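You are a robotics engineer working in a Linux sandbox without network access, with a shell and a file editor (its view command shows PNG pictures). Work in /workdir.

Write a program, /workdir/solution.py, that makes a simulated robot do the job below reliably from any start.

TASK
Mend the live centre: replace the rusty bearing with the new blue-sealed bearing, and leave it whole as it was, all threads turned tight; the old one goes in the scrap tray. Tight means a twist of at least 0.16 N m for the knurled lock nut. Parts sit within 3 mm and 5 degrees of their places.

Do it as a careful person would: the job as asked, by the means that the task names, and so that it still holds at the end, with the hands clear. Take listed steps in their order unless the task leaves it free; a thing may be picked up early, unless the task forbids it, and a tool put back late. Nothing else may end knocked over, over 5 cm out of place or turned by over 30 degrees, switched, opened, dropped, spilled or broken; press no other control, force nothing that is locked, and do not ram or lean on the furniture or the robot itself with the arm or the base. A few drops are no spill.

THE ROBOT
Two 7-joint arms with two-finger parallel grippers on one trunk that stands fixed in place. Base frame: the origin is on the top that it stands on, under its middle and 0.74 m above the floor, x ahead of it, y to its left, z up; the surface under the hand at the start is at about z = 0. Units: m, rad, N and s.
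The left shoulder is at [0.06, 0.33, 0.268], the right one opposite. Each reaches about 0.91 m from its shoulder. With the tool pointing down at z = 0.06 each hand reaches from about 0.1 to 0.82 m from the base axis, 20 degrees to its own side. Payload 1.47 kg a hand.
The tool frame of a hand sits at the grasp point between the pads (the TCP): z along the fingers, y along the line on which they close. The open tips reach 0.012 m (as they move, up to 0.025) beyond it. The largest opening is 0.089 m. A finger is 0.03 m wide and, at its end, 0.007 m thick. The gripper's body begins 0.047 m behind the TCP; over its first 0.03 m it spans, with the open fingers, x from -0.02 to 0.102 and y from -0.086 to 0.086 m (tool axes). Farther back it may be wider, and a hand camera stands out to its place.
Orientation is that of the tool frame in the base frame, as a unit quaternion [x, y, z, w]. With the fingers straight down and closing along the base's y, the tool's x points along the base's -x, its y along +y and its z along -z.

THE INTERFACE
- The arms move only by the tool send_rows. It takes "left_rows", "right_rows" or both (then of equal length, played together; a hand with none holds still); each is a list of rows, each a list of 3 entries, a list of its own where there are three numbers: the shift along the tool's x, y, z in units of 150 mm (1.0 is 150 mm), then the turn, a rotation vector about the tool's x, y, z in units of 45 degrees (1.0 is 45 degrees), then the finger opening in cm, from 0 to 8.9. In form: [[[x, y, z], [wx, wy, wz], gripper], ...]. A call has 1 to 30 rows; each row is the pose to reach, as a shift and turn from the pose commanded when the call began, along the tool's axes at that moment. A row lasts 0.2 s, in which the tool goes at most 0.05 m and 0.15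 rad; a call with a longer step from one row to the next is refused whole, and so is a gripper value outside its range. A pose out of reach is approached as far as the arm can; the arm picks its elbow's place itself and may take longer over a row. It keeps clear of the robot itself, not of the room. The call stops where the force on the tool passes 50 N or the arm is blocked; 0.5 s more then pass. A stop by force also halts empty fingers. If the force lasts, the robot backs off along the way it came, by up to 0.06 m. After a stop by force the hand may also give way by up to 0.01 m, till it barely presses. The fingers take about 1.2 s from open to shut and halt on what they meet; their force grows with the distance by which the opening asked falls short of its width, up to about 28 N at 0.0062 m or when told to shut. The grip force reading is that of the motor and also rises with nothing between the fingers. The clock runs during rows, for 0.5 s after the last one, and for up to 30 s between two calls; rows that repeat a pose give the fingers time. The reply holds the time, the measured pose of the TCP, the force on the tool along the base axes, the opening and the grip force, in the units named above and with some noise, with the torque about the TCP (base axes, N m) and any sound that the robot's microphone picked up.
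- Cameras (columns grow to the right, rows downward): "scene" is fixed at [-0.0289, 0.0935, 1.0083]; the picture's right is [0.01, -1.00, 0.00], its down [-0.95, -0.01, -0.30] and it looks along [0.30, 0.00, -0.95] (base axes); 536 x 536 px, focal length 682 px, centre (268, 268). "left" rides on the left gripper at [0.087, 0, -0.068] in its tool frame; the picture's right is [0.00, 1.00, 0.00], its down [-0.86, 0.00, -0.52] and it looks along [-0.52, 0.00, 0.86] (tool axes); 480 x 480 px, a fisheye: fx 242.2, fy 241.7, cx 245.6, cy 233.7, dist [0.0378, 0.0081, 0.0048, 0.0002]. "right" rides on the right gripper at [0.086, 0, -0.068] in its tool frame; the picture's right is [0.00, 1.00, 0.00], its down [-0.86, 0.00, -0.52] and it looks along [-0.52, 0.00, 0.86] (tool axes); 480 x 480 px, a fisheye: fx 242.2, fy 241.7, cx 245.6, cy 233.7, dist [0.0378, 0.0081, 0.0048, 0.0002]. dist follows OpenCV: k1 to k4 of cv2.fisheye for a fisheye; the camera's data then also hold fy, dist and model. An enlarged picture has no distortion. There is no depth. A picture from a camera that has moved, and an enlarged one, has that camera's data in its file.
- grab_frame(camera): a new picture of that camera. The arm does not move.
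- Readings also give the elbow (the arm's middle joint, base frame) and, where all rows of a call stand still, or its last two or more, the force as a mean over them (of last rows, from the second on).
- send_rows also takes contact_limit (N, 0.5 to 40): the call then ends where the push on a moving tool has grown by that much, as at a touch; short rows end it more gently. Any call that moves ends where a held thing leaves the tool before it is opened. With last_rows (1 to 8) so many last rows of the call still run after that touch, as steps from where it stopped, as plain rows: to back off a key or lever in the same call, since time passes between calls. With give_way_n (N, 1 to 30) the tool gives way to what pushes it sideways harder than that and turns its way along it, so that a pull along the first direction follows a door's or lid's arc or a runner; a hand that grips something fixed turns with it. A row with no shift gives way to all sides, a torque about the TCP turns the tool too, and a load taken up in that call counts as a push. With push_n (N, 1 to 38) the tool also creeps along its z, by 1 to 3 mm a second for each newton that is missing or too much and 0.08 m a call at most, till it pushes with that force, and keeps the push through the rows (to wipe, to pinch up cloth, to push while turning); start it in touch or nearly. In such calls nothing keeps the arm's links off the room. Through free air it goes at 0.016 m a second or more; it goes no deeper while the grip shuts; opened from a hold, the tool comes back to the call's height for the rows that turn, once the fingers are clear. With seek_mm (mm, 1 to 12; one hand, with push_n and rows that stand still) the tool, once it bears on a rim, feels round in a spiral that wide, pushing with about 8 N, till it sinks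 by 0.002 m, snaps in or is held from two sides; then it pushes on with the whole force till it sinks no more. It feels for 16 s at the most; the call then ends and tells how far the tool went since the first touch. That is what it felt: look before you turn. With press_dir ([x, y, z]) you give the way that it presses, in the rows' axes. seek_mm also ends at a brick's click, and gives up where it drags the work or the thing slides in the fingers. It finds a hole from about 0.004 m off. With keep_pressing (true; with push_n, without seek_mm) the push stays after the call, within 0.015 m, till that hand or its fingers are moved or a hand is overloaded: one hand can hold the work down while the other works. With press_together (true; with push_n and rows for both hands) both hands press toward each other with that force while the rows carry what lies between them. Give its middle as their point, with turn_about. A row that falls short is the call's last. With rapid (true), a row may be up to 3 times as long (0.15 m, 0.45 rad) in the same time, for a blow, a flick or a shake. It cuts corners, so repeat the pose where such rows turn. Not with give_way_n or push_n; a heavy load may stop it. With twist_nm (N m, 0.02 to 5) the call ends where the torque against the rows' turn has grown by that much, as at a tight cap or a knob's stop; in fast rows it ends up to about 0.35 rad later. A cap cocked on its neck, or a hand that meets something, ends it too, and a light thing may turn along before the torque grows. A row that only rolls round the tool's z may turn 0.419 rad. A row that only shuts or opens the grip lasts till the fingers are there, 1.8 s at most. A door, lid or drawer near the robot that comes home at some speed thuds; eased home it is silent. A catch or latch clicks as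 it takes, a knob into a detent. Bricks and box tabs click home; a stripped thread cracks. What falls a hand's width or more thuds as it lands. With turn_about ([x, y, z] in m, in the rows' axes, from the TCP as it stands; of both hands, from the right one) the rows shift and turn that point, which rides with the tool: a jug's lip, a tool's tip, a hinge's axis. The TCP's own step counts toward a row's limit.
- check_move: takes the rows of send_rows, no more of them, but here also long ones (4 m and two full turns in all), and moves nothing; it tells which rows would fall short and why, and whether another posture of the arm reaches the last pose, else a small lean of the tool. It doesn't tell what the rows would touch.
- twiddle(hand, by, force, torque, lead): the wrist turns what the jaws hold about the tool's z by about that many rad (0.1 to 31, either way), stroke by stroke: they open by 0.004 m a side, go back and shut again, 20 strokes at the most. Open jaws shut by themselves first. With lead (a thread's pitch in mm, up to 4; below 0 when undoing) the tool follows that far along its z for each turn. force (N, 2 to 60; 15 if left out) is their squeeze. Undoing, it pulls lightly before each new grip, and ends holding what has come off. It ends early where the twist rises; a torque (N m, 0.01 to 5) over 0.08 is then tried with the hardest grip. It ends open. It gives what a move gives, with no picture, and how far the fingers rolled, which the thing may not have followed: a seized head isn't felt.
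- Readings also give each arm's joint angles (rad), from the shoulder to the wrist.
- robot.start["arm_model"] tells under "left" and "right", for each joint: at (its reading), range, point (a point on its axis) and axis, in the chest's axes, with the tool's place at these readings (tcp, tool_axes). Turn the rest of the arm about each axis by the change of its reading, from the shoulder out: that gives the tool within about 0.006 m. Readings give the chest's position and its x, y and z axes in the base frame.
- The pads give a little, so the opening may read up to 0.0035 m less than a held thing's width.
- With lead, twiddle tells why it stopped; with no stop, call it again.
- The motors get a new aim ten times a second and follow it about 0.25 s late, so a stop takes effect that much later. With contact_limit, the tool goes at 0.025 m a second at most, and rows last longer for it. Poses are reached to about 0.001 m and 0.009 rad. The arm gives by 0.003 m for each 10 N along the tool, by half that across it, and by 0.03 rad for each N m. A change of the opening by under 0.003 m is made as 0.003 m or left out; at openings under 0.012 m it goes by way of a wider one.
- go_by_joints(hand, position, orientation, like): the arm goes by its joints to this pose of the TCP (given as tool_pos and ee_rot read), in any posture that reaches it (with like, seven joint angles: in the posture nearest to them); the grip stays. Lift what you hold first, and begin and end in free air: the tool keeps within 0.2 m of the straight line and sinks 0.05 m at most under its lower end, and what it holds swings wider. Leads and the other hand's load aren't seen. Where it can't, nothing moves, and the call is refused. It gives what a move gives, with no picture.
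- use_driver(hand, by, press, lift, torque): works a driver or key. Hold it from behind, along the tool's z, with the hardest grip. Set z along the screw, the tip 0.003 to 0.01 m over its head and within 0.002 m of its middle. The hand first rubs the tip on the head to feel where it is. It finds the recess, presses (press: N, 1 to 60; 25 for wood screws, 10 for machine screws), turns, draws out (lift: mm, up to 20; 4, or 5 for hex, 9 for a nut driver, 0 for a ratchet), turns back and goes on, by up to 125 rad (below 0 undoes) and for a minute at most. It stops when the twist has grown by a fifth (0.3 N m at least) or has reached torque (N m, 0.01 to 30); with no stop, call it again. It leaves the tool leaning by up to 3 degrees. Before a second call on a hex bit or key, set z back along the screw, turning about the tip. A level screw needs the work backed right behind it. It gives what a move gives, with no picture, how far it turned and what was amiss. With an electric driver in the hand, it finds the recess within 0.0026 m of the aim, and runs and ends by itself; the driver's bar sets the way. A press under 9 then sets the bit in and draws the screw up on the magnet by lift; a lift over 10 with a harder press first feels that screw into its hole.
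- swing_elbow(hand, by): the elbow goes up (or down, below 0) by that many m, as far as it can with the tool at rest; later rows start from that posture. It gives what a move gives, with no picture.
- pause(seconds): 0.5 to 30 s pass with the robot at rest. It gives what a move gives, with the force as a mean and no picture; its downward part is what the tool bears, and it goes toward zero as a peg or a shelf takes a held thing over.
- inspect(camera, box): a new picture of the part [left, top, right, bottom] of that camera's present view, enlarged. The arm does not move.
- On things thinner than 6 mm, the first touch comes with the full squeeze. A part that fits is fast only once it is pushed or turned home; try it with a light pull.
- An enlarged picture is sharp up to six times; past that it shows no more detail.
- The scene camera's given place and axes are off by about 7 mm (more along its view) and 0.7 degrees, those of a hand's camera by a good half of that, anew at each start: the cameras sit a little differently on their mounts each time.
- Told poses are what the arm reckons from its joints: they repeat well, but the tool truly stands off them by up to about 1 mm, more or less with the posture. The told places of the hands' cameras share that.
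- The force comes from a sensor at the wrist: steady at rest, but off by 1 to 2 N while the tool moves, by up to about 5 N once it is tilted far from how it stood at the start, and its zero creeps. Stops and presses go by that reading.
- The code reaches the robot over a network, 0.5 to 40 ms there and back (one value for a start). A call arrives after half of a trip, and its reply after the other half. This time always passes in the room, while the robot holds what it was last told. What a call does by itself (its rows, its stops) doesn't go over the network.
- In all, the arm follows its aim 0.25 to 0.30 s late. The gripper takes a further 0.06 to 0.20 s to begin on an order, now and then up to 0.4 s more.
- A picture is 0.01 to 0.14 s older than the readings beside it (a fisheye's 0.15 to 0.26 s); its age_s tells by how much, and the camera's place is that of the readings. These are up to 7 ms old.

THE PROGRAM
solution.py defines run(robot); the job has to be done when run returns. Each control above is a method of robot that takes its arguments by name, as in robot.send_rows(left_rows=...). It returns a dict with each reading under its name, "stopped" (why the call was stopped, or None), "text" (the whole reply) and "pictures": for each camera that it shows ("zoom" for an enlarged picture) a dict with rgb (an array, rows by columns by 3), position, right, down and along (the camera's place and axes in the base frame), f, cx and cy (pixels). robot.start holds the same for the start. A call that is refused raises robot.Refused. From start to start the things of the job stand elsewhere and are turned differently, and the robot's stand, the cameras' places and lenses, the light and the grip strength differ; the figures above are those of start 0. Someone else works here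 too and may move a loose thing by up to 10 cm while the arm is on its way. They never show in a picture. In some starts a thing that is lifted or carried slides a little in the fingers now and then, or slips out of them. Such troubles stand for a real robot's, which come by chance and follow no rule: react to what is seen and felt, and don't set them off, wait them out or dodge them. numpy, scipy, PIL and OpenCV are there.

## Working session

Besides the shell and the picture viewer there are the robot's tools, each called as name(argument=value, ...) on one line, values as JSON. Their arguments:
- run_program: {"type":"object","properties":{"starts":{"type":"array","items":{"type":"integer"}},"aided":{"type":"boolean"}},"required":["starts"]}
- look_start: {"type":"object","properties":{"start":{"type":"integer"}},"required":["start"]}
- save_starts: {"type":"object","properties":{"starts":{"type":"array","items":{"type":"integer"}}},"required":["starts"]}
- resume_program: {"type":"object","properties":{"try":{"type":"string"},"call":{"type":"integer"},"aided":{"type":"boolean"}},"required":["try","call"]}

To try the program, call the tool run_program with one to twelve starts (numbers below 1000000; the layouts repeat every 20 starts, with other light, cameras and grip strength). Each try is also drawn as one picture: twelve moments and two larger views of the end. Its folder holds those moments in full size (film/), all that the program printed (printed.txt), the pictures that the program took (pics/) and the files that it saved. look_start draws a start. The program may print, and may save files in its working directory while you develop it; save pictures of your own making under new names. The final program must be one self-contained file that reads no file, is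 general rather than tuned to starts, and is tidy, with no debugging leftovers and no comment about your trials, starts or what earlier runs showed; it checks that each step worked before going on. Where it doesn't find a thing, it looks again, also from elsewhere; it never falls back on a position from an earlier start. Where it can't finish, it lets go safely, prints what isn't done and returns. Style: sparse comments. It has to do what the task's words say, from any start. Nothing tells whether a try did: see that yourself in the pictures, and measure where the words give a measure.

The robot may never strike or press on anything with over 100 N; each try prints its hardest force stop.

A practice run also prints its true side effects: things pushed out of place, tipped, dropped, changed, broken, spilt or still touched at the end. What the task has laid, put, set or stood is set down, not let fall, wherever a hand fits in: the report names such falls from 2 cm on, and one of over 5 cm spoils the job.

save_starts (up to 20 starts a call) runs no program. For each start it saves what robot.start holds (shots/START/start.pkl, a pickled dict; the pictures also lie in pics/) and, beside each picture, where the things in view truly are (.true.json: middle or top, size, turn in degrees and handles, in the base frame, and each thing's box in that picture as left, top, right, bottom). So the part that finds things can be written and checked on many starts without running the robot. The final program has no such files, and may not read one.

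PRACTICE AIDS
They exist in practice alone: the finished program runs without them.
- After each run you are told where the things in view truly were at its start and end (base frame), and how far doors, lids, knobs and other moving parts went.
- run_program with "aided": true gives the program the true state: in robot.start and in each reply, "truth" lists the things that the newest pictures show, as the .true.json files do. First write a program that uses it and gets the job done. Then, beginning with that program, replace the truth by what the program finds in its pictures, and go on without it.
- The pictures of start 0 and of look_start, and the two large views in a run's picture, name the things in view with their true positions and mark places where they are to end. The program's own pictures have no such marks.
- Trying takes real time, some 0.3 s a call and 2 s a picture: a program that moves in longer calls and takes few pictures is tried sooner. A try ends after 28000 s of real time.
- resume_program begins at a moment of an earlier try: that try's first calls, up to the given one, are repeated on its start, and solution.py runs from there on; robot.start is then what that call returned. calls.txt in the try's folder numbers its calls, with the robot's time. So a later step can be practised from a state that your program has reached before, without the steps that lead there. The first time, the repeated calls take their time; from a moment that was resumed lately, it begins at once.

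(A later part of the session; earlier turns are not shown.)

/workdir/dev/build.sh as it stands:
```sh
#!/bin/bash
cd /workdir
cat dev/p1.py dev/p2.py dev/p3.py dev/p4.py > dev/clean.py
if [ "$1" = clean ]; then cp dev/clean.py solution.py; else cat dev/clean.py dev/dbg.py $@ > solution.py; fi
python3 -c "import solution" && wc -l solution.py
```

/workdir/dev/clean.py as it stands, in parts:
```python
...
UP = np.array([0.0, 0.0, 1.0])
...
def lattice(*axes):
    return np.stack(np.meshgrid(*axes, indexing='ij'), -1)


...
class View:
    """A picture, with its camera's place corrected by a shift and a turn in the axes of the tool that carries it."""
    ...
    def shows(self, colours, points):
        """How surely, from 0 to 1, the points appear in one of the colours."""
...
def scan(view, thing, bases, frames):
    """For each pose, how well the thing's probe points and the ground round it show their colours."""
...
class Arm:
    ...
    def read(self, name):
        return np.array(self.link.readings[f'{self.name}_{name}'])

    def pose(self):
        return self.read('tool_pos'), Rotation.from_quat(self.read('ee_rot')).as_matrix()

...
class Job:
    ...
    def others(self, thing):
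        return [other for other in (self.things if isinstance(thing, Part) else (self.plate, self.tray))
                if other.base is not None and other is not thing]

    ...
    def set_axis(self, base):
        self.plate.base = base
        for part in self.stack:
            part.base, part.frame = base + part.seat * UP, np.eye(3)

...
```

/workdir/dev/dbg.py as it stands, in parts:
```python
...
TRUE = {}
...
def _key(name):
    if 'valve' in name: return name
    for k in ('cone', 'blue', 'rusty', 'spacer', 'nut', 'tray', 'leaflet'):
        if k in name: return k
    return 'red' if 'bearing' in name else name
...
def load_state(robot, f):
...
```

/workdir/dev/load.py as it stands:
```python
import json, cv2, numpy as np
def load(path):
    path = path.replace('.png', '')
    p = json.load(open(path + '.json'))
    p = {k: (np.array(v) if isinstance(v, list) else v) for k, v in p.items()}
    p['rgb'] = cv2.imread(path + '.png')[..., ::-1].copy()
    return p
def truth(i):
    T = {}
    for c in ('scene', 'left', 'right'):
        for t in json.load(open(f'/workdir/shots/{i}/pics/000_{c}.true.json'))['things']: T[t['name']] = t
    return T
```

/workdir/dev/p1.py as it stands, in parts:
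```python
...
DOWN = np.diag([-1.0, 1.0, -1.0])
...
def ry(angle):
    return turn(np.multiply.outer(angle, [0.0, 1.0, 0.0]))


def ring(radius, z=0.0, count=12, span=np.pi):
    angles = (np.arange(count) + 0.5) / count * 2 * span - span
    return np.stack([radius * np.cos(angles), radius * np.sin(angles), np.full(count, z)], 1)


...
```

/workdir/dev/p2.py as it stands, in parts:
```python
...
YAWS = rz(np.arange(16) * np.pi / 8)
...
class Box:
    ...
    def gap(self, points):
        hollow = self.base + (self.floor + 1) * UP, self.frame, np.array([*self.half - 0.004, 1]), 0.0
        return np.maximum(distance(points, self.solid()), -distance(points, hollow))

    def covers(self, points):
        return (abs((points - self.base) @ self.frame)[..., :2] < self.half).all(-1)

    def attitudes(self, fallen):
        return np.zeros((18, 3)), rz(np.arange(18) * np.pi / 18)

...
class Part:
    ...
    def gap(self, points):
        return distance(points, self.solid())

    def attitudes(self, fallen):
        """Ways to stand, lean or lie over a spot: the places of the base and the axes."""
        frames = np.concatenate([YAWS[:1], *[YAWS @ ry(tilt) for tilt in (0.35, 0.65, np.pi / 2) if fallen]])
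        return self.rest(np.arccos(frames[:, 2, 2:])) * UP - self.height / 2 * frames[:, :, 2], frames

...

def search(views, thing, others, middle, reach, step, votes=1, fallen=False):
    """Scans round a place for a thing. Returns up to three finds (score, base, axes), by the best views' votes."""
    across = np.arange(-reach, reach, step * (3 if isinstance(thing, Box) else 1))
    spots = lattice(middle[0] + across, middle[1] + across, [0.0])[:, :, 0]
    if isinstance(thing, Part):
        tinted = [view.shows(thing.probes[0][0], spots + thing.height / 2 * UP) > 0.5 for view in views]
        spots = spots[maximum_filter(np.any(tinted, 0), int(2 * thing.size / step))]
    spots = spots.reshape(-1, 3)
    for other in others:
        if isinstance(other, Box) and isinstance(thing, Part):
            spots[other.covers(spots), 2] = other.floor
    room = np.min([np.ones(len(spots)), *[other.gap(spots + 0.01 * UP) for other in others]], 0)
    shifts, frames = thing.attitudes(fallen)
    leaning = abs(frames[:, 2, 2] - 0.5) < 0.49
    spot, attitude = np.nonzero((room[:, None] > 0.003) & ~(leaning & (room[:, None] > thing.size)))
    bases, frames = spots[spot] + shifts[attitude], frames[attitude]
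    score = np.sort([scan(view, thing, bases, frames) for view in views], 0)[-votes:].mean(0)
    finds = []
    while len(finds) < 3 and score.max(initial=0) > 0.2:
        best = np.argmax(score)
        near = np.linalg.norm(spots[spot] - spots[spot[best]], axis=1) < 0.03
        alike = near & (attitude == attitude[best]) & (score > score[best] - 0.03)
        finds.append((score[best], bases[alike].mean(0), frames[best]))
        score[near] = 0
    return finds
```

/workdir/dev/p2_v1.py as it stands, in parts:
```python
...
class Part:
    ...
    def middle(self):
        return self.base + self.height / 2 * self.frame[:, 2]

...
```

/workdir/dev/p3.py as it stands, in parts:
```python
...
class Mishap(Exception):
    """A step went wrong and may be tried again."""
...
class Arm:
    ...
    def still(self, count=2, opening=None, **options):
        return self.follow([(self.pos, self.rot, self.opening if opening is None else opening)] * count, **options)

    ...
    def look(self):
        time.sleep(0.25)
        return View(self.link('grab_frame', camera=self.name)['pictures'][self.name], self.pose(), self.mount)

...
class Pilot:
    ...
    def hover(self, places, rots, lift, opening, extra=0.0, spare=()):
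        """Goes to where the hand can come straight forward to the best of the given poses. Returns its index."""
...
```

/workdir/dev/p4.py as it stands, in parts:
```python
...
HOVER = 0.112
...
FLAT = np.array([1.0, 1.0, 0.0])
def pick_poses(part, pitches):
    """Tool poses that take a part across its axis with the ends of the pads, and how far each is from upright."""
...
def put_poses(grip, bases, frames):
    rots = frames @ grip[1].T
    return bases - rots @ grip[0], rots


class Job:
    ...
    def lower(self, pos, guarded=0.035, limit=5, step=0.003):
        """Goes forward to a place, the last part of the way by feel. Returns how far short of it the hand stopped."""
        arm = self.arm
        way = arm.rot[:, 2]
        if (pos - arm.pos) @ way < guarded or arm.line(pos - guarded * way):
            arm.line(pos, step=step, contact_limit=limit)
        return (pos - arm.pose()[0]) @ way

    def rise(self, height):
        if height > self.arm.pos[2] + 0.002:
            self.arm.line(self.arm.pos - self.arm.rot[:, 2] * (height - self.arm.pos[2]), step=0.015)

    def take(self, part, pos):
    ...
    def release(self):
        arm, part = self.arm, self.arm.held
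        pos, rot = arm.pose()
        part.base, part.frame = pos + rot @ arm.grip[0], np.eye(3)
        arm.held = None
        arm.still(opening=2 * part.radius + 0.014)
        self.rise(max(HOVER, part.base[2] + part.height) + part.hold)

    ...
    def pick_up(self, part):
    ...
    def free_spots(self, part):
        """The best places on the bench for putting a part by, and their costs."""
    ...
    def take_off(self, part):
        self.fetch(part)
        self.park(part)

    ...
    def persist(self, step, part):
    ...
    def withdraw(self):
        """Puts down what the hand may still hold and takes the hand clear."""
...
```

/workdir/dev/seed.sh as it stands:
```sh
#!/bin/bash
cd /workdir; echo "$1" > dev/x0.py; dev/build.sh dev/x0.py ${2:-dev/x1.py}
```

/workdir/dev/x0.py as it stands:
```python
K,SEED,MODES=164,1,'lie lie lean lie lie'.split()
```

```bash
cd /workdir; python3 - <<'EOF'
p=open('dev/p2.py').read()
a=p.index("def search(")
p=p[:a]+'''def search(views, thing, others, middle, reach, step, votes=1, fallen=False):
    """Scans round a place for a thing. Returns up to three finds (score, base, axes), by the best views' votes."""
    step *= 3 if isinstance(thing, Box) else 1
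    across = np.arange(-reach, reach, step)
    spots = lattice(middle[0] + across, middle[1] + across, [0.0])[:, :, 0]
    tinted = [view.shows(thing.probes[0][0], spots + thing.height / 2 * UP) > 0.5 for view in views]
    spots = spots[maximum_filter(np.any(tinted, 0), int(1.4 * thing.size / step))]
    for other in others:
        if isinstance(other, Box) and isinstance(thing, Part):
            spots[other.covers(spots), 2] = other.floor

    def room(height):
        return np.min([np.ones(len(spots)), *[other.gap(spots + height * UP) for other in others]], 0)[:, None]

    shifts, frames = thing.attitudes(fallen)
    leaning = abs(frames[:, 2, 2] - 0.5) < 0.49
    spot, attitude = np.nonzero((room(0.01) > 0.003) & ~(leaning & (room(thing.size + 0.001) > thing.size)))
    bases, frames = spots[spot] + shifts[attitude], frames[attitude]
    score = np.sort([scan(view, thing, bases, frames) for view in views], 0)[-votes:].mean(0) - 0.04 * leaning[attitude]
    finds = []
    while len(finds) < 3 and score.max(initial=0) > 0.2:
        best = np.argmax(score)
        near = np.linalg.norm(spots[spot] - spots[spot[best]], axis=1) < 0.03
        alike = near & (attitude == attitude[best]) & (score > score[best] - 0.03)
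        finds.append((score[best], bases[alike].mean(0), frames[best]))
        score[near] = 0
    return finds
'''
open('dev/p2.py','w').write(p)
EOF
dev/build.sh; cat > dev/t13.py <<'EOF'
import sys,pickle,time; sys.path.insert(0,'dev')
from load import truth
exec(open('dev/clean.py').read())
np.set_printoptions(precision=3, suppress=True, linewidth=200)
class R:
    class Refused(Exception): pass
for i in range(20):
    r=R(); r.start=pickle.load(open(f'shots/{i}/start.pkl','rb'))
    j=Job(r); t=time.time(); T=truth(i)
    pictures = j.link.readings['pictures']
    views = [View(pictures['scene']), *[View(pictures[arm.name], arm.pose()) for arm in j.arms]]
    ok=j.spot(j.plate, views, [0.25, 0], 0.8); t1=time.time()-t
    j.set_axis(j.plate.base)
    out=[ok,(j.plate.base-T['cone head']['centre'])[:2]]
    for th,n in ((j.tray,'scrap tray'),(j.blue,'blue-sealed bearing')):
        f=sorted([x for v in views for x in search([v],th,j.others(th),j.plate.base,0.5,0.0025)],key=lambda x:-x[0])
        j.spot(th,views,j.plate.base,0.5)
        out.append(['%.2f%s'%(x[0],'' if n in T and np.linalg.norm((x[1]-T[n]['centre'])[:2])<0.03 else 'X') for x in f[:4]])
    print(i,out,'%.1f %.1f'%(t1,time.time()-t))
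EOF
python3 dev/t13.py
```

```text
1305 solution.py
0 [np.True_, array([ 0.019, -0.   ]), ['1.00', '1.00', '0.99', '0.65X'], ['1.00', '1.00', '1.00', '0.34X']] 0.4 1.1
1 [np.True_, array([-0.004,  0.011]), ['1.00', '0.80', '0.64', '0.64X'], ['1.00', '0.79', '0.49X', '0.38X']] 0.3 1.1
2 [np.True_, array([-0.005, -0.   ]), ['1.00', '0.73', '0.64', '0.58X'], ['0.99', '0.41', '0.30X', '0.29X']] 0.2 0.7
3 [np.True_, array([ 0.012, -0.003]), ['1.00', '0.99', '0.80', '0.68X'], ['1.00', '1.00', '0.94', '0.35X']] 0.4 1.1
4 [np.True_, array([ 0.004, -0.008]), ['1.00', '0.68', '0.68', '0.65'], ['0.97', '0.91', '0.44X', '0.41X']] 0.3 1.0
5 [np.True_, array([-0.  , -0.01]), ['1.00', '1.00', '1.00', '0.68'], ['1.00', '0.98', '0.45X', '0.39X']] 0.4 1.1
6 [np.True_, array([0.001, 0.004]), ['1.00', '1.00', '0.66', '0.65X'], ['1.00', '1.00', '0.97', '0.50X']] 0.3 1.0
7 [np.True_, array([0.005, 0.002]), ['1.00', '1.00', '0.81', '0.66'], ['1.00', '0.40', '0.31X', '0.30X']] 0.2 0.7
8 [np.True_, array([ 0.009, -0.005]), ['0.90', '0.75', '0.63X', '0.54X'], ['1.00', '0.88', '0.31X', '0.30X']] 0.2 0.9
9 [np.True_, array([ 0.02 , -0.013]), ['1.00', '1.00', '0.64', '0.64X'], ['1.00', '0.29X', '0.27X', '0.27X']] 0.3 1.1
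10 [np.True_, array([0.005, 0.01 ]), ['1.00', '0.83', '0.64', '0.64X'], ['1.00', '0.94', '0.33X', '0.31X']] 0.4 1.0
11 [np.True_, array([ 0.005, -0.003]), ['1.00', '1.00', '0.65', '0.64X'], ['1.00', '1.00', '0.49X', '0.35X']] 0.3 0.8
12 [np.True_, array([-0.003,  0.002]), ['1.00', '1.00', '0.65X', '0.64'], ['1.00', '0.74', '0.33X', '0.30X']] 0.2 0.8
13 [np.True_, array([-0.004, -0.008]), ['1.00', '1.00', '0.65X', '0.65'], ['1.00', '1.00', '1.00', '0.33X']] 0.3 1.1
14 [np.True_, array([ 0.003, -0.004]), ['1.00', '1.00', '1.00', '0.65'], ['0.98', '0.28X', '0.27X', '0.26X']] 0.3 1.2
15 [np.True_, array([-0.006,  0.002]), ['1.00', '0.84', '0.64', '0.58X'], ['1.00', '0.99', '0.30X', '0.28X']] 0.3 0.9
16 [np.True_, array([-0.   , -0.008]), ['1.00', '0.82', '0.64X', '0.64'], ['1.00', '1.00', '1.00', '0.42X']] 0.3 1.2
17 [np.True_, array([-0.003, -0.005]), ['1.00X', '1.00X', '0.84X', '0.76X'], ['1.00', '0.57', '0.34X', '0.31X']] 0.3 1.0
18 [np.True_, array([0.015, 0.007]), ['1.00', '1.00', '0.64X', '0.64X'], ['1.00', '0.93', '0.43X', '0.42X']] 0.3 0.9
19 [np.True_, array([ 0.005, -0.001]), ['1.00', '1.00', '0.85', '0.65'], ['1.00', '0.33X', '0.32X', '0.29X']] 0.2 0.8
```

```bash
cd /workdir; python3 - <<'EOF'
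import json
for i in range(20):
    T=set()
    for c in ('scene','left','right'):
        for t in json.load(open(f'shots/{i}/pics/000_{c}.true.json'))['things']:
            if 'tray' in t['name'] or 'cone' in t['name'] or 'scrap' in t['name']: T.add((t['name'],tuple(t.get('centre',t.get('top',[])))))
    print(i,sorted(T))
EOF
```

```text
0 [('centre scrap', (0.26, -0.14, 0.004)), ('cone head', (0.26, 0.16, 0.076)), ('scrap tray', (0.26, -0.14, 0.014))]
1 [('centre scrap', (0.26, -0.14, 0.004)), ('cone head', (0.26, 0.16, 0.076)), ('scrap tray', (0.26, -0.14, 0.014))]
2 [('centre scrap', (0.21, 0.21, 0.004)), ('cone head', (0.21, 0.51, 0.076)), ('scrap tray', (0.21, 0.21, 0.014))]
3 [('centre scrap', (0.26, -0.14, 0.004)), ('cone head', (0.26, 0.16, 0.076)), ('scrap tray', (0.26, -0.14, 0.014))]
4 [('centre scrap', (0.26, -0.14, 0.004)), ('cone head', (0.26, 0.16, 0.076)), ('scrap tray', (0.26, -0.14, 0.014))]
5 [('centre scrap', (0.21, -0.29, 0.004)), ('cone head', (0.21, 0.01, 0.076)), ('scrap tray', (0.21, -0.29, 0.014))]
6 [('centre scrap', (0.21, -0.29, 0.004)), ('cone head', (0.21, 0.01, 0.076)), ('scrap tray', (0.21, -0.29, 0.014))]
7 [('centre scrap', (0.21, 0.21, 0.004)), ('cone head', (0.21, 0.51, 0.076)), ('scrap tray', (0.21, 0.21, 0.014))]
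8 [('centre scrap', (0.21, -0.39, 0.004)), ('cone head', (0.21, -0.09, 0.076)), ('scrap tray', (0.21, -0.39, 0.014))]
9 [('centre scrap', (0.21, 0.21, 0.004)), ('cone head', (0.21, 0.51, 0.076)), ('scrap tray', (0.21, 0.21, 0.014))]
10 [('centre scrap', (0.21, 0.21, 0.004)), ('cone head', (0.21, 0.51, 0.076)), ('scrap tray', (0.21, 0.21, 0.014))]
11 [('centre scrap', (0.26, -0.14, 0.004)), ('cone head', (0.26, 0.16, 0.076)), ('scrap tray', (0.26, -0.14, 0.014))]
12 [('centre scrap', (0.21, -0.39, 0.004)), ('cone head', (0.21, -0.09, 0.076)), ('scrap tray', (0.21, -0.39, 0.014))]
13 [('centre scrap', (0.26, -0.14, 0.004)), ('cone head', (0.26, 0.16, 0.076)), ('scrap tray', (0.26, -0.14, 0.014))]
14 [('centre scrap', (0.354, -0.269, 0.004)), ('cone head', (0.141, -0.057, 0.076)), ('scrap tray', (0.354, -0.269, 0.014))]
15 [('centre scrap', (0.21, 0.21, 0.004)), ('cone head', (0.21, 0.51, 0.076)), ('scrap tray', (0.21, 0.21, 0.014))]
16 [('centre scrap', (0.26, -0.14, 0.004)), ('cone head', (0.26, 0.16, 0.076)), ('scrap tray', (0.26, -0.14, 0.014))]
17 [('centre scrap', (0.21, 0.21, 0.004)), ('cone head', (0.21, 0.51, 0.076))]
18 [('centre scrap', (0.26, -0.14, 0.004)), ('cone head', (0.26, 0.16, 0.076)), ('scrap tray', (0.26, -0.14, 0.014))]
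19 [('centre scrap', (0.21, 0.21, 0.004)), ('cone head', (0.21, 0.51, 0.076)), ('scrap tray', (0.21, 0.21, 0.014))]
```

```bash
cd /workdir; cat > dev/x3.py <<'EOF'
def upset(j, part, mode, rng):
    arm = j.arm
    centre = j.centre
    j.centre = lambda part: None
    if mode == 'lie':
        p0 = -0.7 if part is j.cone else -0.55
        arm.still(1, 2 * part.radius + 0.024)
        places, rots, _ = pick_poses(part, [p0])
        j.take(part, places[j.pilot.hover(places, rots, HOVER, arm.opening, spare=[part])])
        j.rise(arm.pos[2] + HOVER)
        spots, extra = j.free_spots(part)
        spots, rots = np.repeat(spots, len(YAWS), 0), np.tile(YAWS @ DOWN @ ry(np.pi / 2 + p0), (len(spots), 1, 1))
        places = spots + part.radius * UP - rots @ (arm.grip[0] + part.height / 2 * arm.grip[1][:, 2])
        best = j.pilot.hover(places, rots, HOVER, arm.opening + 0.07, np.repeat(extra, len(YAWS)) + rng.uniform(0, 2, len(rots)))
        print('short', j.lower(places[best] + 0.004 * arm.rot[:, 2], 0.04, 4))
        j.release()
    else:
        j.pick_up(part)
        side = rng.choice([-1, 1])
        at = {'lean': j.plate.base + j.plate.frame @ [rng.uniform(-0.04, 0.04), side * (0.0415 + 0.005), 0.017],
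              'plate': j.plate.base + j.plate.frame @ [side * 0.041, rng.uniform(-0.02, 0.02), 0.016],
              'tray': j.tray.base + j.tray.frame @ [side * 0.043, rng.uniform(-0.02, 0.02), 0.035]}[mode]
        places, rots = put_poses(arm.grip, at, YAWS)
        best = j.pilot.hover(places, rots, HOVER, 2 * part.radius + 0.014)
        j.lower(places[best])
        j.release()
    j.centre = centre
    arm.still(5); arm.look()
    print('UPSET', part.name, mode, TRUE[_key(part.name)])
    part.base = arm.pos * FLAT + ring(0.1)[rng.integers(12)]

def run(robot):
    global VERBOSE
    VERBOSE = 0
    j = load_state(robot, '/workdir/runs/%s/state_%d.pkl' % (RUN, K))
    arm = j.arm
    rng = np.random.default_rng(SEED)
    for name, mode in MODES:
        part = getattr(j, name)
        try:
            upset(j, part, mode, rng)
            first = [1]
            def step(part):
                if first: first.pop(); raise Mishap('test')
                j.take_off(part)
            VERBOSE = 1
            j.persist(step, part)
            VERBOSE = 0
            arm.still(3); arm.look()
            print('RESULT', part.name, mode, part.base, TRUE[_key(part.name)])
        except (Mishap, Trouble) as e:
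            print('FAIL', part.name, mode, e); j.withdraw()
            if part.base is None: part.base = np.array(TRUE[_key(part.name)]['centre']) * FLAT
EOF
dev/seed.sh "RUN,K,SEED,MODES='012_start8',164,1,[('spacer','lie'),('nut','lie'),('red','lean'),('blue','plate'),('cone','lie')]" dev/x3.py
```

```text
1359 solution.py
```

resume_program(try="012_start8", call=164, aided=true)

```text
start 8: the program ran to its end; ended at 1332 s after 982 calls; force stops 3, the hardest at 64 N; side effects: none; picture: runs/017_start8/film.png
truly, at the start (base frame, m): blue-sealed bearing middle [0.163, 0.048, 0.006], turned -150.0 degrees; cone head middle [0.21, -0.09, 0.076], turned -90.0 degrees; centre scrap top [0.21, -0.39, 0.004], turned -90.0 degrees; leaflet middle [0.475, -0.079, 0.133], turned -106.0 degrees; blue valve middle [0.22, -0.56, 0.038], turned -90.0 degrees; red valve middle [0.22, -0.62, 0.038], turned -90.0 degrees; leaflet middle [0.489, -0.78, 0.133], turned -90.0 degrees; valve block middle [0.22, -0.62, 0.008], turned -90.0 degrees; yellow valve middle [0.22, -0.68, 0.038], turned -90.0 degrees; scrap tray middle [0.21, -0.39, 0.014], turned -90.0 degrees
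truly, at the end (base frame, m): 
 -0.71,  0.  ])), ('0.52', array([0.3084, 0.1098, 0.026 ]), array([-0.71, -0.71,  0.  ]))]
   examine cone head True [0.2992 0.102  0.026 ] est [0.3181 0.118  0.026 ] true [0.283, 0.086, 0.044] tilt 0 z [0.0, 0.089] @432 err [  3.7   0.5 -18. ] [-0.7071 -0.7071  0.    ]
>> take_off cone head t=1294 #1103
>> pick_up cone head t=1294 #1103
      #1104 1296.3 send1 p=[0.2189, 0.1021, 0.2201] yaw=180 tilt=0.3 F=[-0.1, -0.1, -0.1] Tz=0.020 w=0.0760  
      #1105 1302.1 go_b p=[0.2196, 0.0194, 0.111] yaw=45 tilt=48.7 F=[0.0, 0.2, 0.6] Tz=0.010 w=0.0760  
   hover right [0.2195 0.0194 0.1108] strain 0.00 q [ 1.194 -0.239 -0.01   2.805 -2.217  0.377  2.522]
      #1107 1302.9 send1 p=[0.2256, 0.0257, 0.1033] yaw=45 tilt=48.7 F=[-0.2, -0.2, 0.4] Tz=0.030 w=0.0760  
      #1108 1309.5 send30 p=[0.2729, 0.0729, 0.0447] yaw=45 tilt=48.8 F=[-0.1, 0.0, 0.4] Tz=0.030 w=0.0760 {'contact_limit': 5} 
      #1109 1310.8 send4 p=[0.2787, 0.079, 0.0368] yaw=45 tilt=48.8 F=[0.0, 0.0, 0.6] Tz=0.030 w=0.0760 {'contact_limit': 5} 
      #1110 1312.9 send2 p=[0.2785, 0.0792, 0.0368] yaw=45 tilt=48.9 F=[-0.1, -0.1, 0.9] Tz=0.080 w=0.0520  
      #1111 1315.1 send8 p=[0.2195, 0.019, 0.1105] yaw=45 tilt=48.6 F=[0.0, 0.3, -5.9] Tz=0.010 w=0.0520  
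>> park cone head t=1315 #1111
      #1112 1317.8 go_b p=[0.2191, 0.019, 0.3296] yaw=45 tilt=48.7 F=[0.3, -0.4, -6.2] Tz=0.060 w=0.0520  
      #1113 1320.8 go_b p=[0.3434, 0.1104, 0.3304] yaw=23 tilt=29.4 F=[-0.2, -0.3, -5.8] Tz=0.010 w=0.0520  
      #1114 1322.2 go_b p=[0.343, 0.1098, 0.1587] yaw=23 tilt=29.7 F=[0.1, -0.4, -6.0] Tz=-0.010 w=0.0520  
   hover right [0.343  0.1102 0.1587] strain 0.02 q [0.885 0.63  0.    1.356 0.237 1.621 0.447]
   PEEK  cone head true-expected (tool axes, mm) [  1.9  -0.7 116.3] tilt 0 z [0.0, 0.089] @432
      #1117 1323.7 send3 p=[0.3031, 0.0936, 0.084] yaw=23 tilt=29.7 F=[0.3, -0.3, -5.2] Tz=-0.010 w=0.0520  
      #1118 1326.7 send11 p=[0.2901, 0.0881, 0.0601] yaw=23 tilt=29.9 F=[0.0, -0.3, -5.8] Tz=0.000 w=0.0520 {'contact_limit': 4} stopped in row 11 (right hand): the force on the tool change
      #1119 1328.0 send2 p=[0.2904, 0.0883, 0.06] yaw=23 tilt=29.9 F=[-0.2, -0.5, 0.1] Tz=0.000 w=0.0655  
      #1120 1330.2 send7 p=[0.3374, 0.1074, 0.1484] yaw=23 tilt=29.9 F=[-0.3, -0.4, -0.1] Tz=0.000 w=0.0655  
RESULT cone head lie [0.2837 0.0856 0.    ] {'name': 'cone head', 'centre': [0.283, 0.086, 0.044], 'size': [0.052, 0.052, 0.089], 'yaw': -67.0, 'tilt': 0, 'foot_top_z': [0.0, 0.089], 'clock': 431.9}
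```

```bash
cd /workdir; d=$(ls -d runs/* | tail -1); grep -v "^      #.*[0-9]  $\|REFUSED\|   hover\|   share\|   score\|PEEK" $d/printed.txt | cut -c1-250
```

```text
      #180 291.6 send14 p=[0.1233, 0.1973, 0.0263] yaw=180 tilt=58.6 F=[-0.6, -1.1, 0.6] Tz=-0.070 w=0.0301 {'contact_limit': 4} stopped in row 12 (right hand): the force on the tool change
short 0.012614416300459272
UPSET spacer lie {'name': 'brass spacer', 'centre': [0.1, 0.195, 0.015], 'size': [0.03, 0.03, 0.018], 'yaw': 90.0, 'tilt': 90, 'foot_top_z': [-0.006, 0.036], 'clock': 296.6}
Trying again: test.
>> recover spacer t=297 #184
      #189 307.9 send24 p=[0.2114, -0.0898, 0.0848] yaw=180 tilt=0.1 F=[-0.1, 0.1, 0.3] Tz=0.010 w=0.0239 {'contact_limit': 5} 
   felt spacer False -6.2 mm over its seat
>> hunt spacer t=310 #190
   search spacer 3 views 0.5 1.1s [('0.79', array([0.1006, 0.1948, 0.015 ]), array([1., 0., 0.]))]
   search spacer 3 views 0.02 0.1s [('0.94', array([0.1016, 0.195 , 0.015 ]), array([1., 0., 0.]))]
   examine spacer True [0.1006 0.1948 0.015 ] est [0.0926 0.195  0.015 ] true [0.1, 0.195, 0.015] tilt 90 z [-0.006, 0.036] @335 err [1.6 0.  0. ] [1. 0. 0.]
>> take_off spacer t=335 #209
>> pick_up spacer t=335 #209
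      #214 343.5 send15 p=[0.1129, 0.1947, 0.0332] yaw=180 tilt=48.8 F=[-0.1, -0.4, 0.0] Tz=-0.040 w=0.0540 {'contact_limit': 5} 
>> park spacer t=347 #216
      #221 356.6 send11 p=[0.2646, 0.2118, 0.0298] yaw=-22 tilt=25.9 F=[-0.5, -0.8, 0.9] Tz=-0.010 w=0.0295 {'contact_limit': 4} stopped in row 11 (right hand): the force on the tool change
RESULT spacer lie [0.2514 0.2174 0.    ] {'name': 'brass spacer', 'centre': [0.249, 0.218, 0.009], 'size': [0.03, 0.03, 0.018], 'yaw': -60.0, 'tilt': 0, 'foot_top_z': [0.0, 0.018], 'clock': 361.3}
      #241 384.8 send14 p=[0.0557, 0.1553, 0.0264] yaw=-180 tilt=58.8 F=[-0.7, -0.6, 1.0] Tz=-0.030 w=0.0292 {'contact_limit': 4} stopped in row 11 (right hand): the force on the tool change
short 0.014036521427258676
UPSET lock nut lie {'name': 'knurled lock nut', 'centre': [0.054, 0.15, 0.007], 'size': [0.03, 0.03, 0.013], 'yaw': -80.0, 'tilt': 180, 'foot_top_z': [0.0, 0.013], 'clock': 389.9}
Trying again: test.
>> recover lock nut t=390 #245
      #250 398.7 send14 p=[0.211, -0.0898, 0.1092] yaw=180 tilt=0.1 F=[-0.2, 0.3, 0.4] Tz=0.010 w=0.0236 {'contact_limit': 5} 
   felt lock nut False -5.8 mm over its seat
>> hunt lock nut t=400 #251
   search lock nut 1 views 0.5 1.1s [('1.00', array([0.0586, 0.148 , 0.0148]), array([0.71, 0.71, 0.  ])), ('0.51', array([-0.0414,  0.0224,  0.0148]), array([-0.71,  0.71,  0.  ])), ('0.47', array([ 0.0141, -0.2265,  0.0148]), array([0., 1., 0.]))]
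   search lock nut 3 views 0.02 0.1s [('0.94', array([0.0558, 0.1498, 0.0065]), array([0., 0., 1.]))]
   examine lock nut True [0.0586 0.148  0.0148] est [0.0558 0.1498 0.    ] true [0.054, 0.15, 0.007] tilt 180 z [0.0, 0.013] @413 err [ 1.8 -0.2 -0.5] [0. 0. 1.]
>> take_off lock nut t=413 #262
>> pick_up lock nut t=413 #262
   confirm lock nut True est [0.0554 0.1507 0.    ] true [0.054, 0.15, 0.007] tilt 180 z [0.0, 0.013] @416 err [ 1.4  0.7 -0.5]
      #272 422.5 send9 p=[0.0542, 0.1495, 0.0301] yaw=22 tilt=11.6 F=[-0.1, 0.4, 0.3] Tz=0.000 w=0.0536 {'contact_limit': 5} 
>> park lock nut t=426 #274
      #279 431.9 send11 p=[0.057, 0.1087, 0.03] yaw=0 tilt=11.4 F=[-0.1, 0.0, 0.7] Tz=0.000 w=0.0292 {'contact_limit': 4} stopped in row 11 (right hand): the force on the tool change
RESULT lock nut lie [0.0588 0.1084 0.    ] {'name': 'knurled lock nut', 'centre': [0.057, 0.108, 0.007], 'size': [0.03, 0.03, 0.013], 'yaw': -103.0, 'tilt': 180, 'foot_top_z': [0.0, 0.013], 'clock': 431.9}
>> pick_up red bearing t=437 #283
   confirm red bearing True est [0.1781 0.1586 0.    ] true [0.177, 0.158, 0.006] tilt 0 z [0.0, 0.011] @432 err [ 1.1  0.6 -0.5]
UPSET red bearing lean {'name': 'red-sealed bearing', 'centre': [0.177, 0.158, 0.006], 'size': [0.035, 0.035, 0.011], 'yaw': -68.0, 'tilt': 0, 'foot_top_z': [0.0, 0.011], 'clock': 431.9}
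Trying again: test.
>> recover red bearing t=459 #303
      #308 466.2 send18 p=[0.2112, -0.0896, 0.0966] yaw=-45 tilt=0.0 F=[-0.4, 0.2, 0.4] Tz=0.000 w=0.0239 {'contact_limit': 5} 
   felt red bearing False -5.4 mm over its seat
>> hunt red bearing t=468 #309
   search red bearing 5 views 0.5 0.5s [('0.88', array([ 0.1623, -0.0669,  0.015 ]), array([-0.61,  0.  ,  0.8 ])), ('0.27', array([ 0.2183, -0.3669,  0.019 ]), array([-0.23, -0.56,  0.8 ])), ('0.24', array([ 0.1563, -0.3309,  0.0175]), array([-0.92,
   search red bearing 6 views 0.02 0.2s [('0.95', array([ 0.1603, -0.0674,  0.015 ]), array([-0.61,  0.  ,  0.8 ]))]
   examine red bearing True [ 0.1623 -0.0669  0.015 ] est [ 0.1636 -0.0674  0.0106] true [0.177, 0.158, 0.006] tilt 0 z [0.0, 0.011] @432 err [ -16.7 -225.4    9. ] [-0.6052  0.      0.7961]
>> take_off red bearing t=496 #339
>> pick_up red bearing t=496 #339
      #344 502.7 send8 p=[0.1548, -0.0671, 0.0345] yaw=-0 tilt=31.6 F=[0.1, 0.0, 0.2] Tz=0.010 w=0.0589 {'contact_limit': 5} 
>> park red bearing t=507 #346
      #353 514.8 send11 p=[0.1786, 0.1512, 0.0267] yaw=-90 tilt=5.9 F=[-0.4, 0.5, 0.5] Tz=0.020 w=0.0347 {'contact_limit': 4} stopped in row 11 (right hand): the force on the tool change
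RESULT red bearing lean [0.1783 0.1579 0.    ] {'name': 'red-sealed bearing', 'centre': [0.177, 0.158, 0.006], 'size': [0.035, 0.035, 0.011], 'yaw': -68.0, 'tilt': 0, 'foot_top_z': [0.0, 0.011], 'clock': 431.9}
>> pick_up blue bearing t=520 #357
   confirm blue bearing True est [0.1635 0.0483 0.    ] true [0.163, 0.048, 0.006] tilt 0 z [0.0, 0.012] @432 err [0.5 0.3 0. ]
      #373 539.9 send12 p=[0.2172, -0.1309, 0.0493] yaw=90 tilt=0.2 F=[-0.2, 0.0, -0.7] Tz=0.010 w=0.0416 {'contact_limit': 5} stopped in row 12 (right hand): the force on the tool change
UPSET blue bearing plate {'name': 'blue-sealed bearing', 'centre': [0.163, 0.048, 0.006], 'size': [0.042, 0.042, 0.012], 'yaw': -150.0, 'tilt': 0, 'foot_top_z': [0.0, 0.012], 'clock': 431.9}
Trying again: test.
>> recover blue bearing t=545 #377
      #382 554.3 send28 p=[0.2114, -0.0898, 0.0673] yaw=90 tilt=0.2 F=[-0.1, -0.1, 0.2] Tz=0.010 w=0.0236 {'contact_limit': 5} 
   felt blue bearing False -5.7 mm over its seat
>> hunt blue bearing t=556 #383
   search blue bearing 5 views 0.5 0.9s [('0.53', array([ 0.218 , -0.1337,  0.02  ]), array([0., 0., 1.])), ('0.34', array([ 0.186 , -0.1297,  0.035 ]), array([0.38, 0.92, 0.  ])), ('0.31', array([ 0.258 , -0.1017,  0.021 ]), array([1., 0., 0.]))]
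   search blue bearing 4 views 0.02 0.2s [('0.24', array([ 0.213 , -0.1462,  0.035 ]), array([1., 0., 0.]))]
   examine blue bearing False [ 0.218  -0.1337  0.02  ]  
   search blue bearing 4 views 0.02 0.2s [('0.20', array([ 0.1788, -0.1407,  0.028 ]), array([0.38, 0.92, 0.  ])), ('0.20', array([ 0.2035, -0.1422,  0.035 ]), array([-0.92,  0.38,  0.  ]))]
   examine blue bearing False [ 0.186  -0.1297  0.035 ]  
   search blue bearing 5 views 0.02 0.3s [('0.23', array([ 0.2579, -0.1138,  0.0218]), array([-0.38,  0.92,  0.  ])), ('0.20', array([ 0.2598, -0.0871,  0.0072]), array([0., 0., 1.]))]
   examine blue bearing False [ 0.258  -0.1017  0.021 ]  
   search blue bearing 1 views 0.5 0.2s [('0.67', array([ 0.2232, -0.132 ,  0.02  ]), array([0., 0., 1.])), ('0.38', array([ 0.1792, -0.04  ,  0.035 ]), array([-0.38,  0.92,  0.  ])), ('0.32', array([ 0.1752, -0.14  ,  0.035 ]), array([0.71, 0.71, 0.
   search blue bearing 4 views 0.02 0.2s [('0.24', array([ 0.2212, -0.1475,  0.035 ]), array([1., 0., 0.]))]
   examine blue bearing False [ 0.2232 -0.132   0.02  ]  
   search blue bearing 6 views 0.02 0.3s [('0.29', array([ 0.1787, -0.0397,  0.02  ]), array([0., 0., 1.])), ('0.23', array([ 0.1597, -0.0595,  0.006 ]), array([0., 0., 1.])), ('0.21', array([ 0.1982, -0.0225,  0.021 ]), array([1., 0., 0.]))]
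   examine blue bearing False [ 0.1792 -0.04    0.035 ]  
   search blue bearing 5 views 0.02 0.2s [('0.22', array([ 0.1802, -0.144 ,  0.028 ]), array([0., 1., 0.])), ('0.22', array([ 0.1594, -0.1247,  0.006 ]), array([0., 0., 1.]))]
   examine blue bearing False [ 0.1752 -0.14    0.035 ]  
   search blue bearing 4 views 0.5 0.4s [('0.50', array([ 0.215, -0.13 ,  0.02 ]), array([0., 0., 1.])), ('0.30', array([ 0.219, -0.162,  0.021]), array([0.92, 0.38, 0.  ])), ('0.30', array([ 0.183, -0.15 ,  0.035]), array([-0.38,  0.92,  0.  ]))]
   search blue bearing 4 views 0.02 0.2s [('0.24', array([ 0.2212, -0.1335,  0.02  ]), array([0., 0., 1.]))]
   examine blue bearing False [ 0.215 -0.13   0.02 ]  
   search blue bearing 4 views 0.02 0.2s [('0.22', array([ 0.2155, -0.1483,  0.033 ]), array([1., 0., 0.]))]
   examine blue bearing False [ 0.219 -0.162  0.021]  
   search blue bearing 5 views 0.02 0.2s [('0.23', array([ 0.1911, -0.1522,  0.0245]), array([0., 1., 0.]))]
   examine blue bearing False [ 0.183 -0.15   0.035]  
   search blue bearing 2 views 0.5 0.2s [('0.34', array([ 0.2188, -0.132 ,  0.02  ]), array([0., 0., 1.]))]
   search blue bearing 4 views 0.02 0.2s [('0.24', array([ 0.2358, -0.1415,  0.02  ]), array([0., 0., 1.]))]
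   examine blue bearing False [ 0.2188 -0.132   0.02  ]  
   search blue bearing 2 views 0.5 0.3s [('0.38', array([ 0.1854, -0.0413,  0.035 ]), array([-0.92,  0.38,  0.  ])), ('0.36', array([ 0.2468, -0.04  ,  0.035 ]), array([0.92, 0.38, 0.  ])), ('0.35', array([ 0.2188, -0.136 ,  0.035 ]), array([0., 1., 
   search blue bearing 6 views 0.02 0.2s [('0.30', array([ 0.1819, -0.0433,  0.035 ]), array([-0.92,  0.38,  0.  ])), ('0.23', array([ 0.2021, -0.0242,  0.021 ]), array([1., 0., 0.]))]
   examine blue bearing False [ 0.1854 -0.0413  0.035 ]  
   search blue bearing 4 views 0.02 0.2s [('0.27', array([ 0.2428, -0.0366,  0.035 ]), array([0.38, 0.92, 0.  ])), ('0.25', array([ 0.2628, -0.0555,  0.006 ]), array([0., 0., 1.]))]
   examine blue bearing False [ 0.2468 -0.04    0.035 ]  
   search blue bearing 4 views 0.02 0.2s [('0.26', array([ 0.2213, -0.1485,  0.035 ]), array([1., 0., 0.]))]
   examine blue bearing False [ 0.2188 -0.136   0.035 ]  
   search blue bearing 2 views 0.5 0.3s [('0.37', array([ 0.243, -0.038,  0.035]), array([-0.38,  0.92,  0.  ])), ('0.33', array([ 0.185, -0.034,  0.035]), array([-0.71,  0.71,  0.  ])), ('0.28', array([ 0.219, -0.138,  0.02 ]), array([0., 0., 1.]))]
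   search blue bearing 5 views 0.02 0.2s [('0.27', array([ 0.2427, -0.0346,  0.035 ]), array([0.38, 0.92, 0.  ])), ('0.23', array([ 0.2606, -0.0551,  0.006 ]), array([0., 0., 1.]))]
   examine blue bearing False [ 0.243 -0.038  0.035]  
   search blue bearing 6 views 0.02 0.3s [('0.32', array([ 0.1872, -0.036 ,  0.035 ]), array([0., 1., 0.]))]
   examine blue bearing False [ 0.185 -0.034  0.035]  
   search blue bearing 4 views 0.02 0.2s [('0.24', array([ 0.2285, -0.139 ,  0.035 ]), array([0., 1., 0.]))]
   examine blue bearing False [ 0.219 -0.138  0.02 ]  
   search blue bearing 2 views 0.5 0.2s [('0.45', array([ 0.2232, -0.132 ,  0.02  ]), array([0., 0., 1.])), ('0.34', array([ 0.2392, -0.036 ,  0.035 ]), array([0.38, 0.92, 0.  ])), ('0.29', array([ 0.1792, -0.14  ,  0.035 ]), array([0.38, 0.92, 0.  ]
   search blue bearing 4 views 0.02 0.2s [('0.24', array([ 0.2311, -0.1409,  0.02  ]), array([0., 0., 1.]))]
   examine blue bearing False [ 0.2232 -0.132   0.02  ]  
   search blue bearing 5 views 0.02 0.2s [('0.27', array([ 0.2454, -0.0365,  0.035 ]), array([0., 1., 0.])), ('0.22', array([ 0.2199, -0.0237,  0.021 ]), array([1., 0., 0.]))]
   examine blue bearing False [ 0.2392 -0.036   0.035 ]  
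   search blue bearing 5 views 0.02 0.2s [('0.22', array([ 0.1724, -0.1339,  0.0294]), array([0., 1., 0.])), ('0.22', array([ 0.1964, -0.1591,  0.021 ]), array([0.71, 0.71, 0.  ]))]
   examine blue bearing False [ 0.1792 -0.14    0.035 ]  
FAIL blue bearing plate the blue bearing is not to be found
      #743 889.1 send30 p=[0.2681, 0.086, 0.0632] yaw=180 tilt=39.9 F=[0.1, 0.1, 0.4] Tz=0.010 w=0.0763 {'contact_limit': 5} 
      #744 890.4 send4 p=[0.2755, 0.0853, 0.0541] yaw=-180 tilt=39.9 F=[-0.1, 0.1, 0.4] Tz=0.010 w=0.0763 {'contact_limit': 5} 
      #754 908.0 send14 p=[0.2776, 0.0794, 0.035] yaw=45 tilt=50.0 F=[0.5, -0.4, -2.5] Tz=0.010 w=0.0520 {'contact_limit': 4} stopped in row 14 (right hand): the force on the tool change
short 0.004029736863446821
UPSET cone head lie {'name': 'cone head', 'centre': [0.283, 0.086, 0.044], 'size': [0.052, 0.052, 0.089], 'yaw': -67.0, 'tilt': 0, 'foot_top_z': [0.0, 0.089], 'clock': 431.9}
Trying again: test.
>> recover cone head t=913 #758
      #765 929.8 send29 p=[0.2108, -0.0898, 0.1278] yaw=-23 tilt=0.3 F=[0.0, -0.1, 0.3] Tz=0.030 w=0.0239 {'contact_limit': 5} 
   felt cone head False -5.9 mm over its seat
>> hunt cone head t=932 #766
   search cone head 5 views 0.5 6.0s [('0.97', array([0.2849, 0.0879, 0.026 ]), array([-0.71, -0.71,  0.  ])), ('0.67', array([0.3089, 0.1119, 0.026 ]), array([-0.71, -0.71,  0.  ])), ('0.50', array([ 0.4009, -0.1021,  0.026 ]), array([ 0.92, -0.38, 
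   search cone head 3 views 0.02 0.0s [('0.57', array([0.2874, 0.0859, 0.026 ]), array([-0.71, -0.71,  0.  ]))]
   examine cone head False [0.2849 0.0879 0.026 ]  
   search cone head 3 views 0.02 0.0s [('0.53', array([0.3092, 0.1091, 0.026 ]), array([-0.71, -0.71,  0.  ]))]
   examine cone head False [0.3089 0.1119 0.026 ]  
   search cone head 7 views 0.02 0.1s []
   examine cone head False [ 0.4009 -0.1021  0.026 ]  
   search cone head 1 views 0.5 1.0s [('0.63', array([ 0.3092, -0.192 ,  0.026 ]), array([ 0.92, -0.38,  0.  ])), ('0.62', array([ 0.3232, -0.146 ,  0.026 ]), array([ 0.92, -0.38,  0.  ])), ('0.61', array([ 0.3012, -0.22  ,  0.026 ]), array([ 0.92, -
   search cone head 3 views 0.02 0.0s []
   examine cone head False [ 0.3092 -0.192   0.026 ]  
   search cone head 3 views 0.02 0.0s []
   examine cone head False [ 0.3232 -0.146   0.026 ]  
   search cone head 4 views 0.02 0.0s []
   examine cone head False [ 0.3012 -0.22    0.026 ]  
   search cone head 4 views 0.5 3.9s [('0.59', array([ 0.371, -0.234,  0.026]), array([ 0.71, -0.71,  0.  ])), ('0.58', array([ 0.409, -0.574,  0.026]), array([-0., -1.,  0.])), ('0.50', array([ 0.377, -0.194,  0.026]), array([ 0.92, -0.38,  0.  ]))]
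   search cone head 8 views 0.02 0.1s []
   examine cone head False [ 0.371 -0.234  0.026]  
   search cone head 8 views 0.02 0.1s []
   examine cone head False [ 0.409 -0.574  0.026]  
   search cone head 8 views 0.02 0.1s []
   examine cone head False [ 0.377 -0.194  0.026]  
   search cone head 3 views 0.5 2.9s [('0.63', array([ 0.1548, -0.382 ,  0.0445]), array([0., 0., 1.])), ('0.46', array([ 0.4388, -0.58  ,  0.026 ]), array([0.92, 0.38, 0.  ])), ('0.42', array([ 0.1548, -0.348 ,  0.0445]), array([0., 0., 1.]))]
   search cone head 3 views 0.02 0.0s []
   examine cone head False [ 0.1548 -0.382   0.0445]  
      #981 1165.3 go_b p=[0.6129, -0.4736, 0.3277] yaw=25 tilt=3.1 F=[0.0, 1.8, -0.8] Tz=0.020 w=0.0239  stopped (right hand): the force on the tool passed its limit
      #982 1166.5 go_b p=[0.6107, -0.4658, 0.3271] yaw=20 tilt=5.0 F=[-0.2, 2.3, -0.7] Tz=-0.030 w=0.0239  stopped (right hand): the force on the tool passed its limit
      #983 1167.6 go_b p=[0.6088, -0.4608, 0.3269] yaw=14 tilt=6.6 F=[-0.6, 0.4, -0.2] Tz=0.050 w=0.0239  stopped (right hand): the force on the tool passed its limit
   search cone head 5 views 0.02 0.0s []
   examine cone head False [ 0.4388 -0.58    0.026 ]  
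   search cone head 3 views 0.02 0.0s []
   examine cone head False [ 0.1548 -0.348   0.0445]  
   search cone head 2 views 0.5 2.2s [('0.84', array([0.2868, 0.084 , 0.026 ]), array([-0.71, -0.71,  0.  ])), ('0.60', array([0.3108, 0.108 , 0.026 ]), array([-0.71, -0.71,  0.  ])), ('0.45', array([ 0.4038, -0.099 ,  0.026 ]), array([ 0.92, -0.38, 
   search cone head 4 views 0.02 0.0s [('0.40', array([0.2878, 0.085 , 0.026 ]), array([-0.71, -0.71,  0.  ]))]
   examine cone head False [0.2868 0.084  0.026 ]  
   search cone head 4 views 0.02 0.0s [('0.32', array([0.3088, 0.1102, 0.026 ]), array([-0.71, -0.71,  0.  ]))]
   examine cone head False [0.3108 0.108  0.026 ]  
   search cone head 7 views 0.02 0.1s []
   examine cone head False [ 0.4038 -0.099   0.026 ]  
   search cone head 2 views 0.5 2.2s [('0.95', array([0.287, 0.086, 0.026]), array([-0.71, -0.71,  0.  ])), ('0.50', array([0.309, 0.112, 0.026]), array([-0.71, -0.71,  0.  ])), ('0.43', array([0.543, 0.142, 0.026]), array([-0., -1.,  0.]))]
   search cone head 4 views 0.02 0.0s [('0.32', array([0.288, 0.084, 0.026]), array([-0.71, -0.71,  0.  ]))]
   examine cone head False [0.287 0.086 0.026]  
   search cone head 4 views 0.02 0.0s [('0.38', array([0.3085, 0.11  , 0.026 ]), array([-0.71, -0.71,  0.  ]))]
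   examine cone head False [0.309 0.112 0.026]  
   search cone head 3 views 0.02 0.0s []
   examine cone head False [0.543 0.142 0.026]  
   search cone head 2 views 0.5 1.9s [('0.48', array([0.2992, 0.102 , 0.026 ]), array([0.71, 0.71, 0.  ])), ('0.37', array([0.2672, 0.068 , 0.0445]), array([0., 0., 1.])), ('0.31', array([0.2652, 0.102 , 0.026 ]), array([ 0.92, -0.38,  0.  ]))]
   search cone head 4 views 0.02 0.0s [('0.66', array([0.2867, 0.0865, 0.026 ]), array([-0.71, -0.71,  0.  ])), ('0.52', array([0.3084, 0.1098, 0.026 ]), array([-0.71, -0.71,  0.  ]))]
   examine cone head True [0.2992 0.102  0.026 ] est [0.3181 0.118  0.026 ] true [0.283, 0.086, 0.044] tilt 0 z [0.0, 0.089] @432 err [  3.7   0.5 -18. ] [-0.7071 -0.7071  0.    ]
>> take_off cone head t=1294 #1103
>> pick_up cone head t=1294 #1103
      #1108 1309.5 send30 p=[0.2729, 0.0729, 0.0447] yaw=45 tilt=48.8 F=[-0.1, 0.0, 0.4] Tz=0.030 w=0.0760 {'contact_limit': 5} 
      #1109 1310.8 send4 p=[0.2787, 0.079, 0.0368] yaw=45 tilt=48.8 F=[0.0, 0.0, 0.6] Tz=0.030 w=0.0760 {'contact_limit': 5} 
>> park cone head t=1315 #1111
      #1118 1326.7 send11 p=[0.2901, 0.0881, 0.0601] yaw=23 tilt=29.9 F=[0.0, -0.3, -5.8] Tz=0.000 w=0.0520 {'contact_limit': 4} stopped in row 11 (right hand): the force on the tool change
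RESULT cone head lie [0.2837 0.0856 0.    ] {'name': 'cone head', 'centre': [0.283, 0.086, 0.044], 'size': [0.052, 0.052, 0.089], 'yaw': -67.0, 'tilt': 0, 'foot_top_z': [0.0, 0.089], 'clock': 431.9}
```

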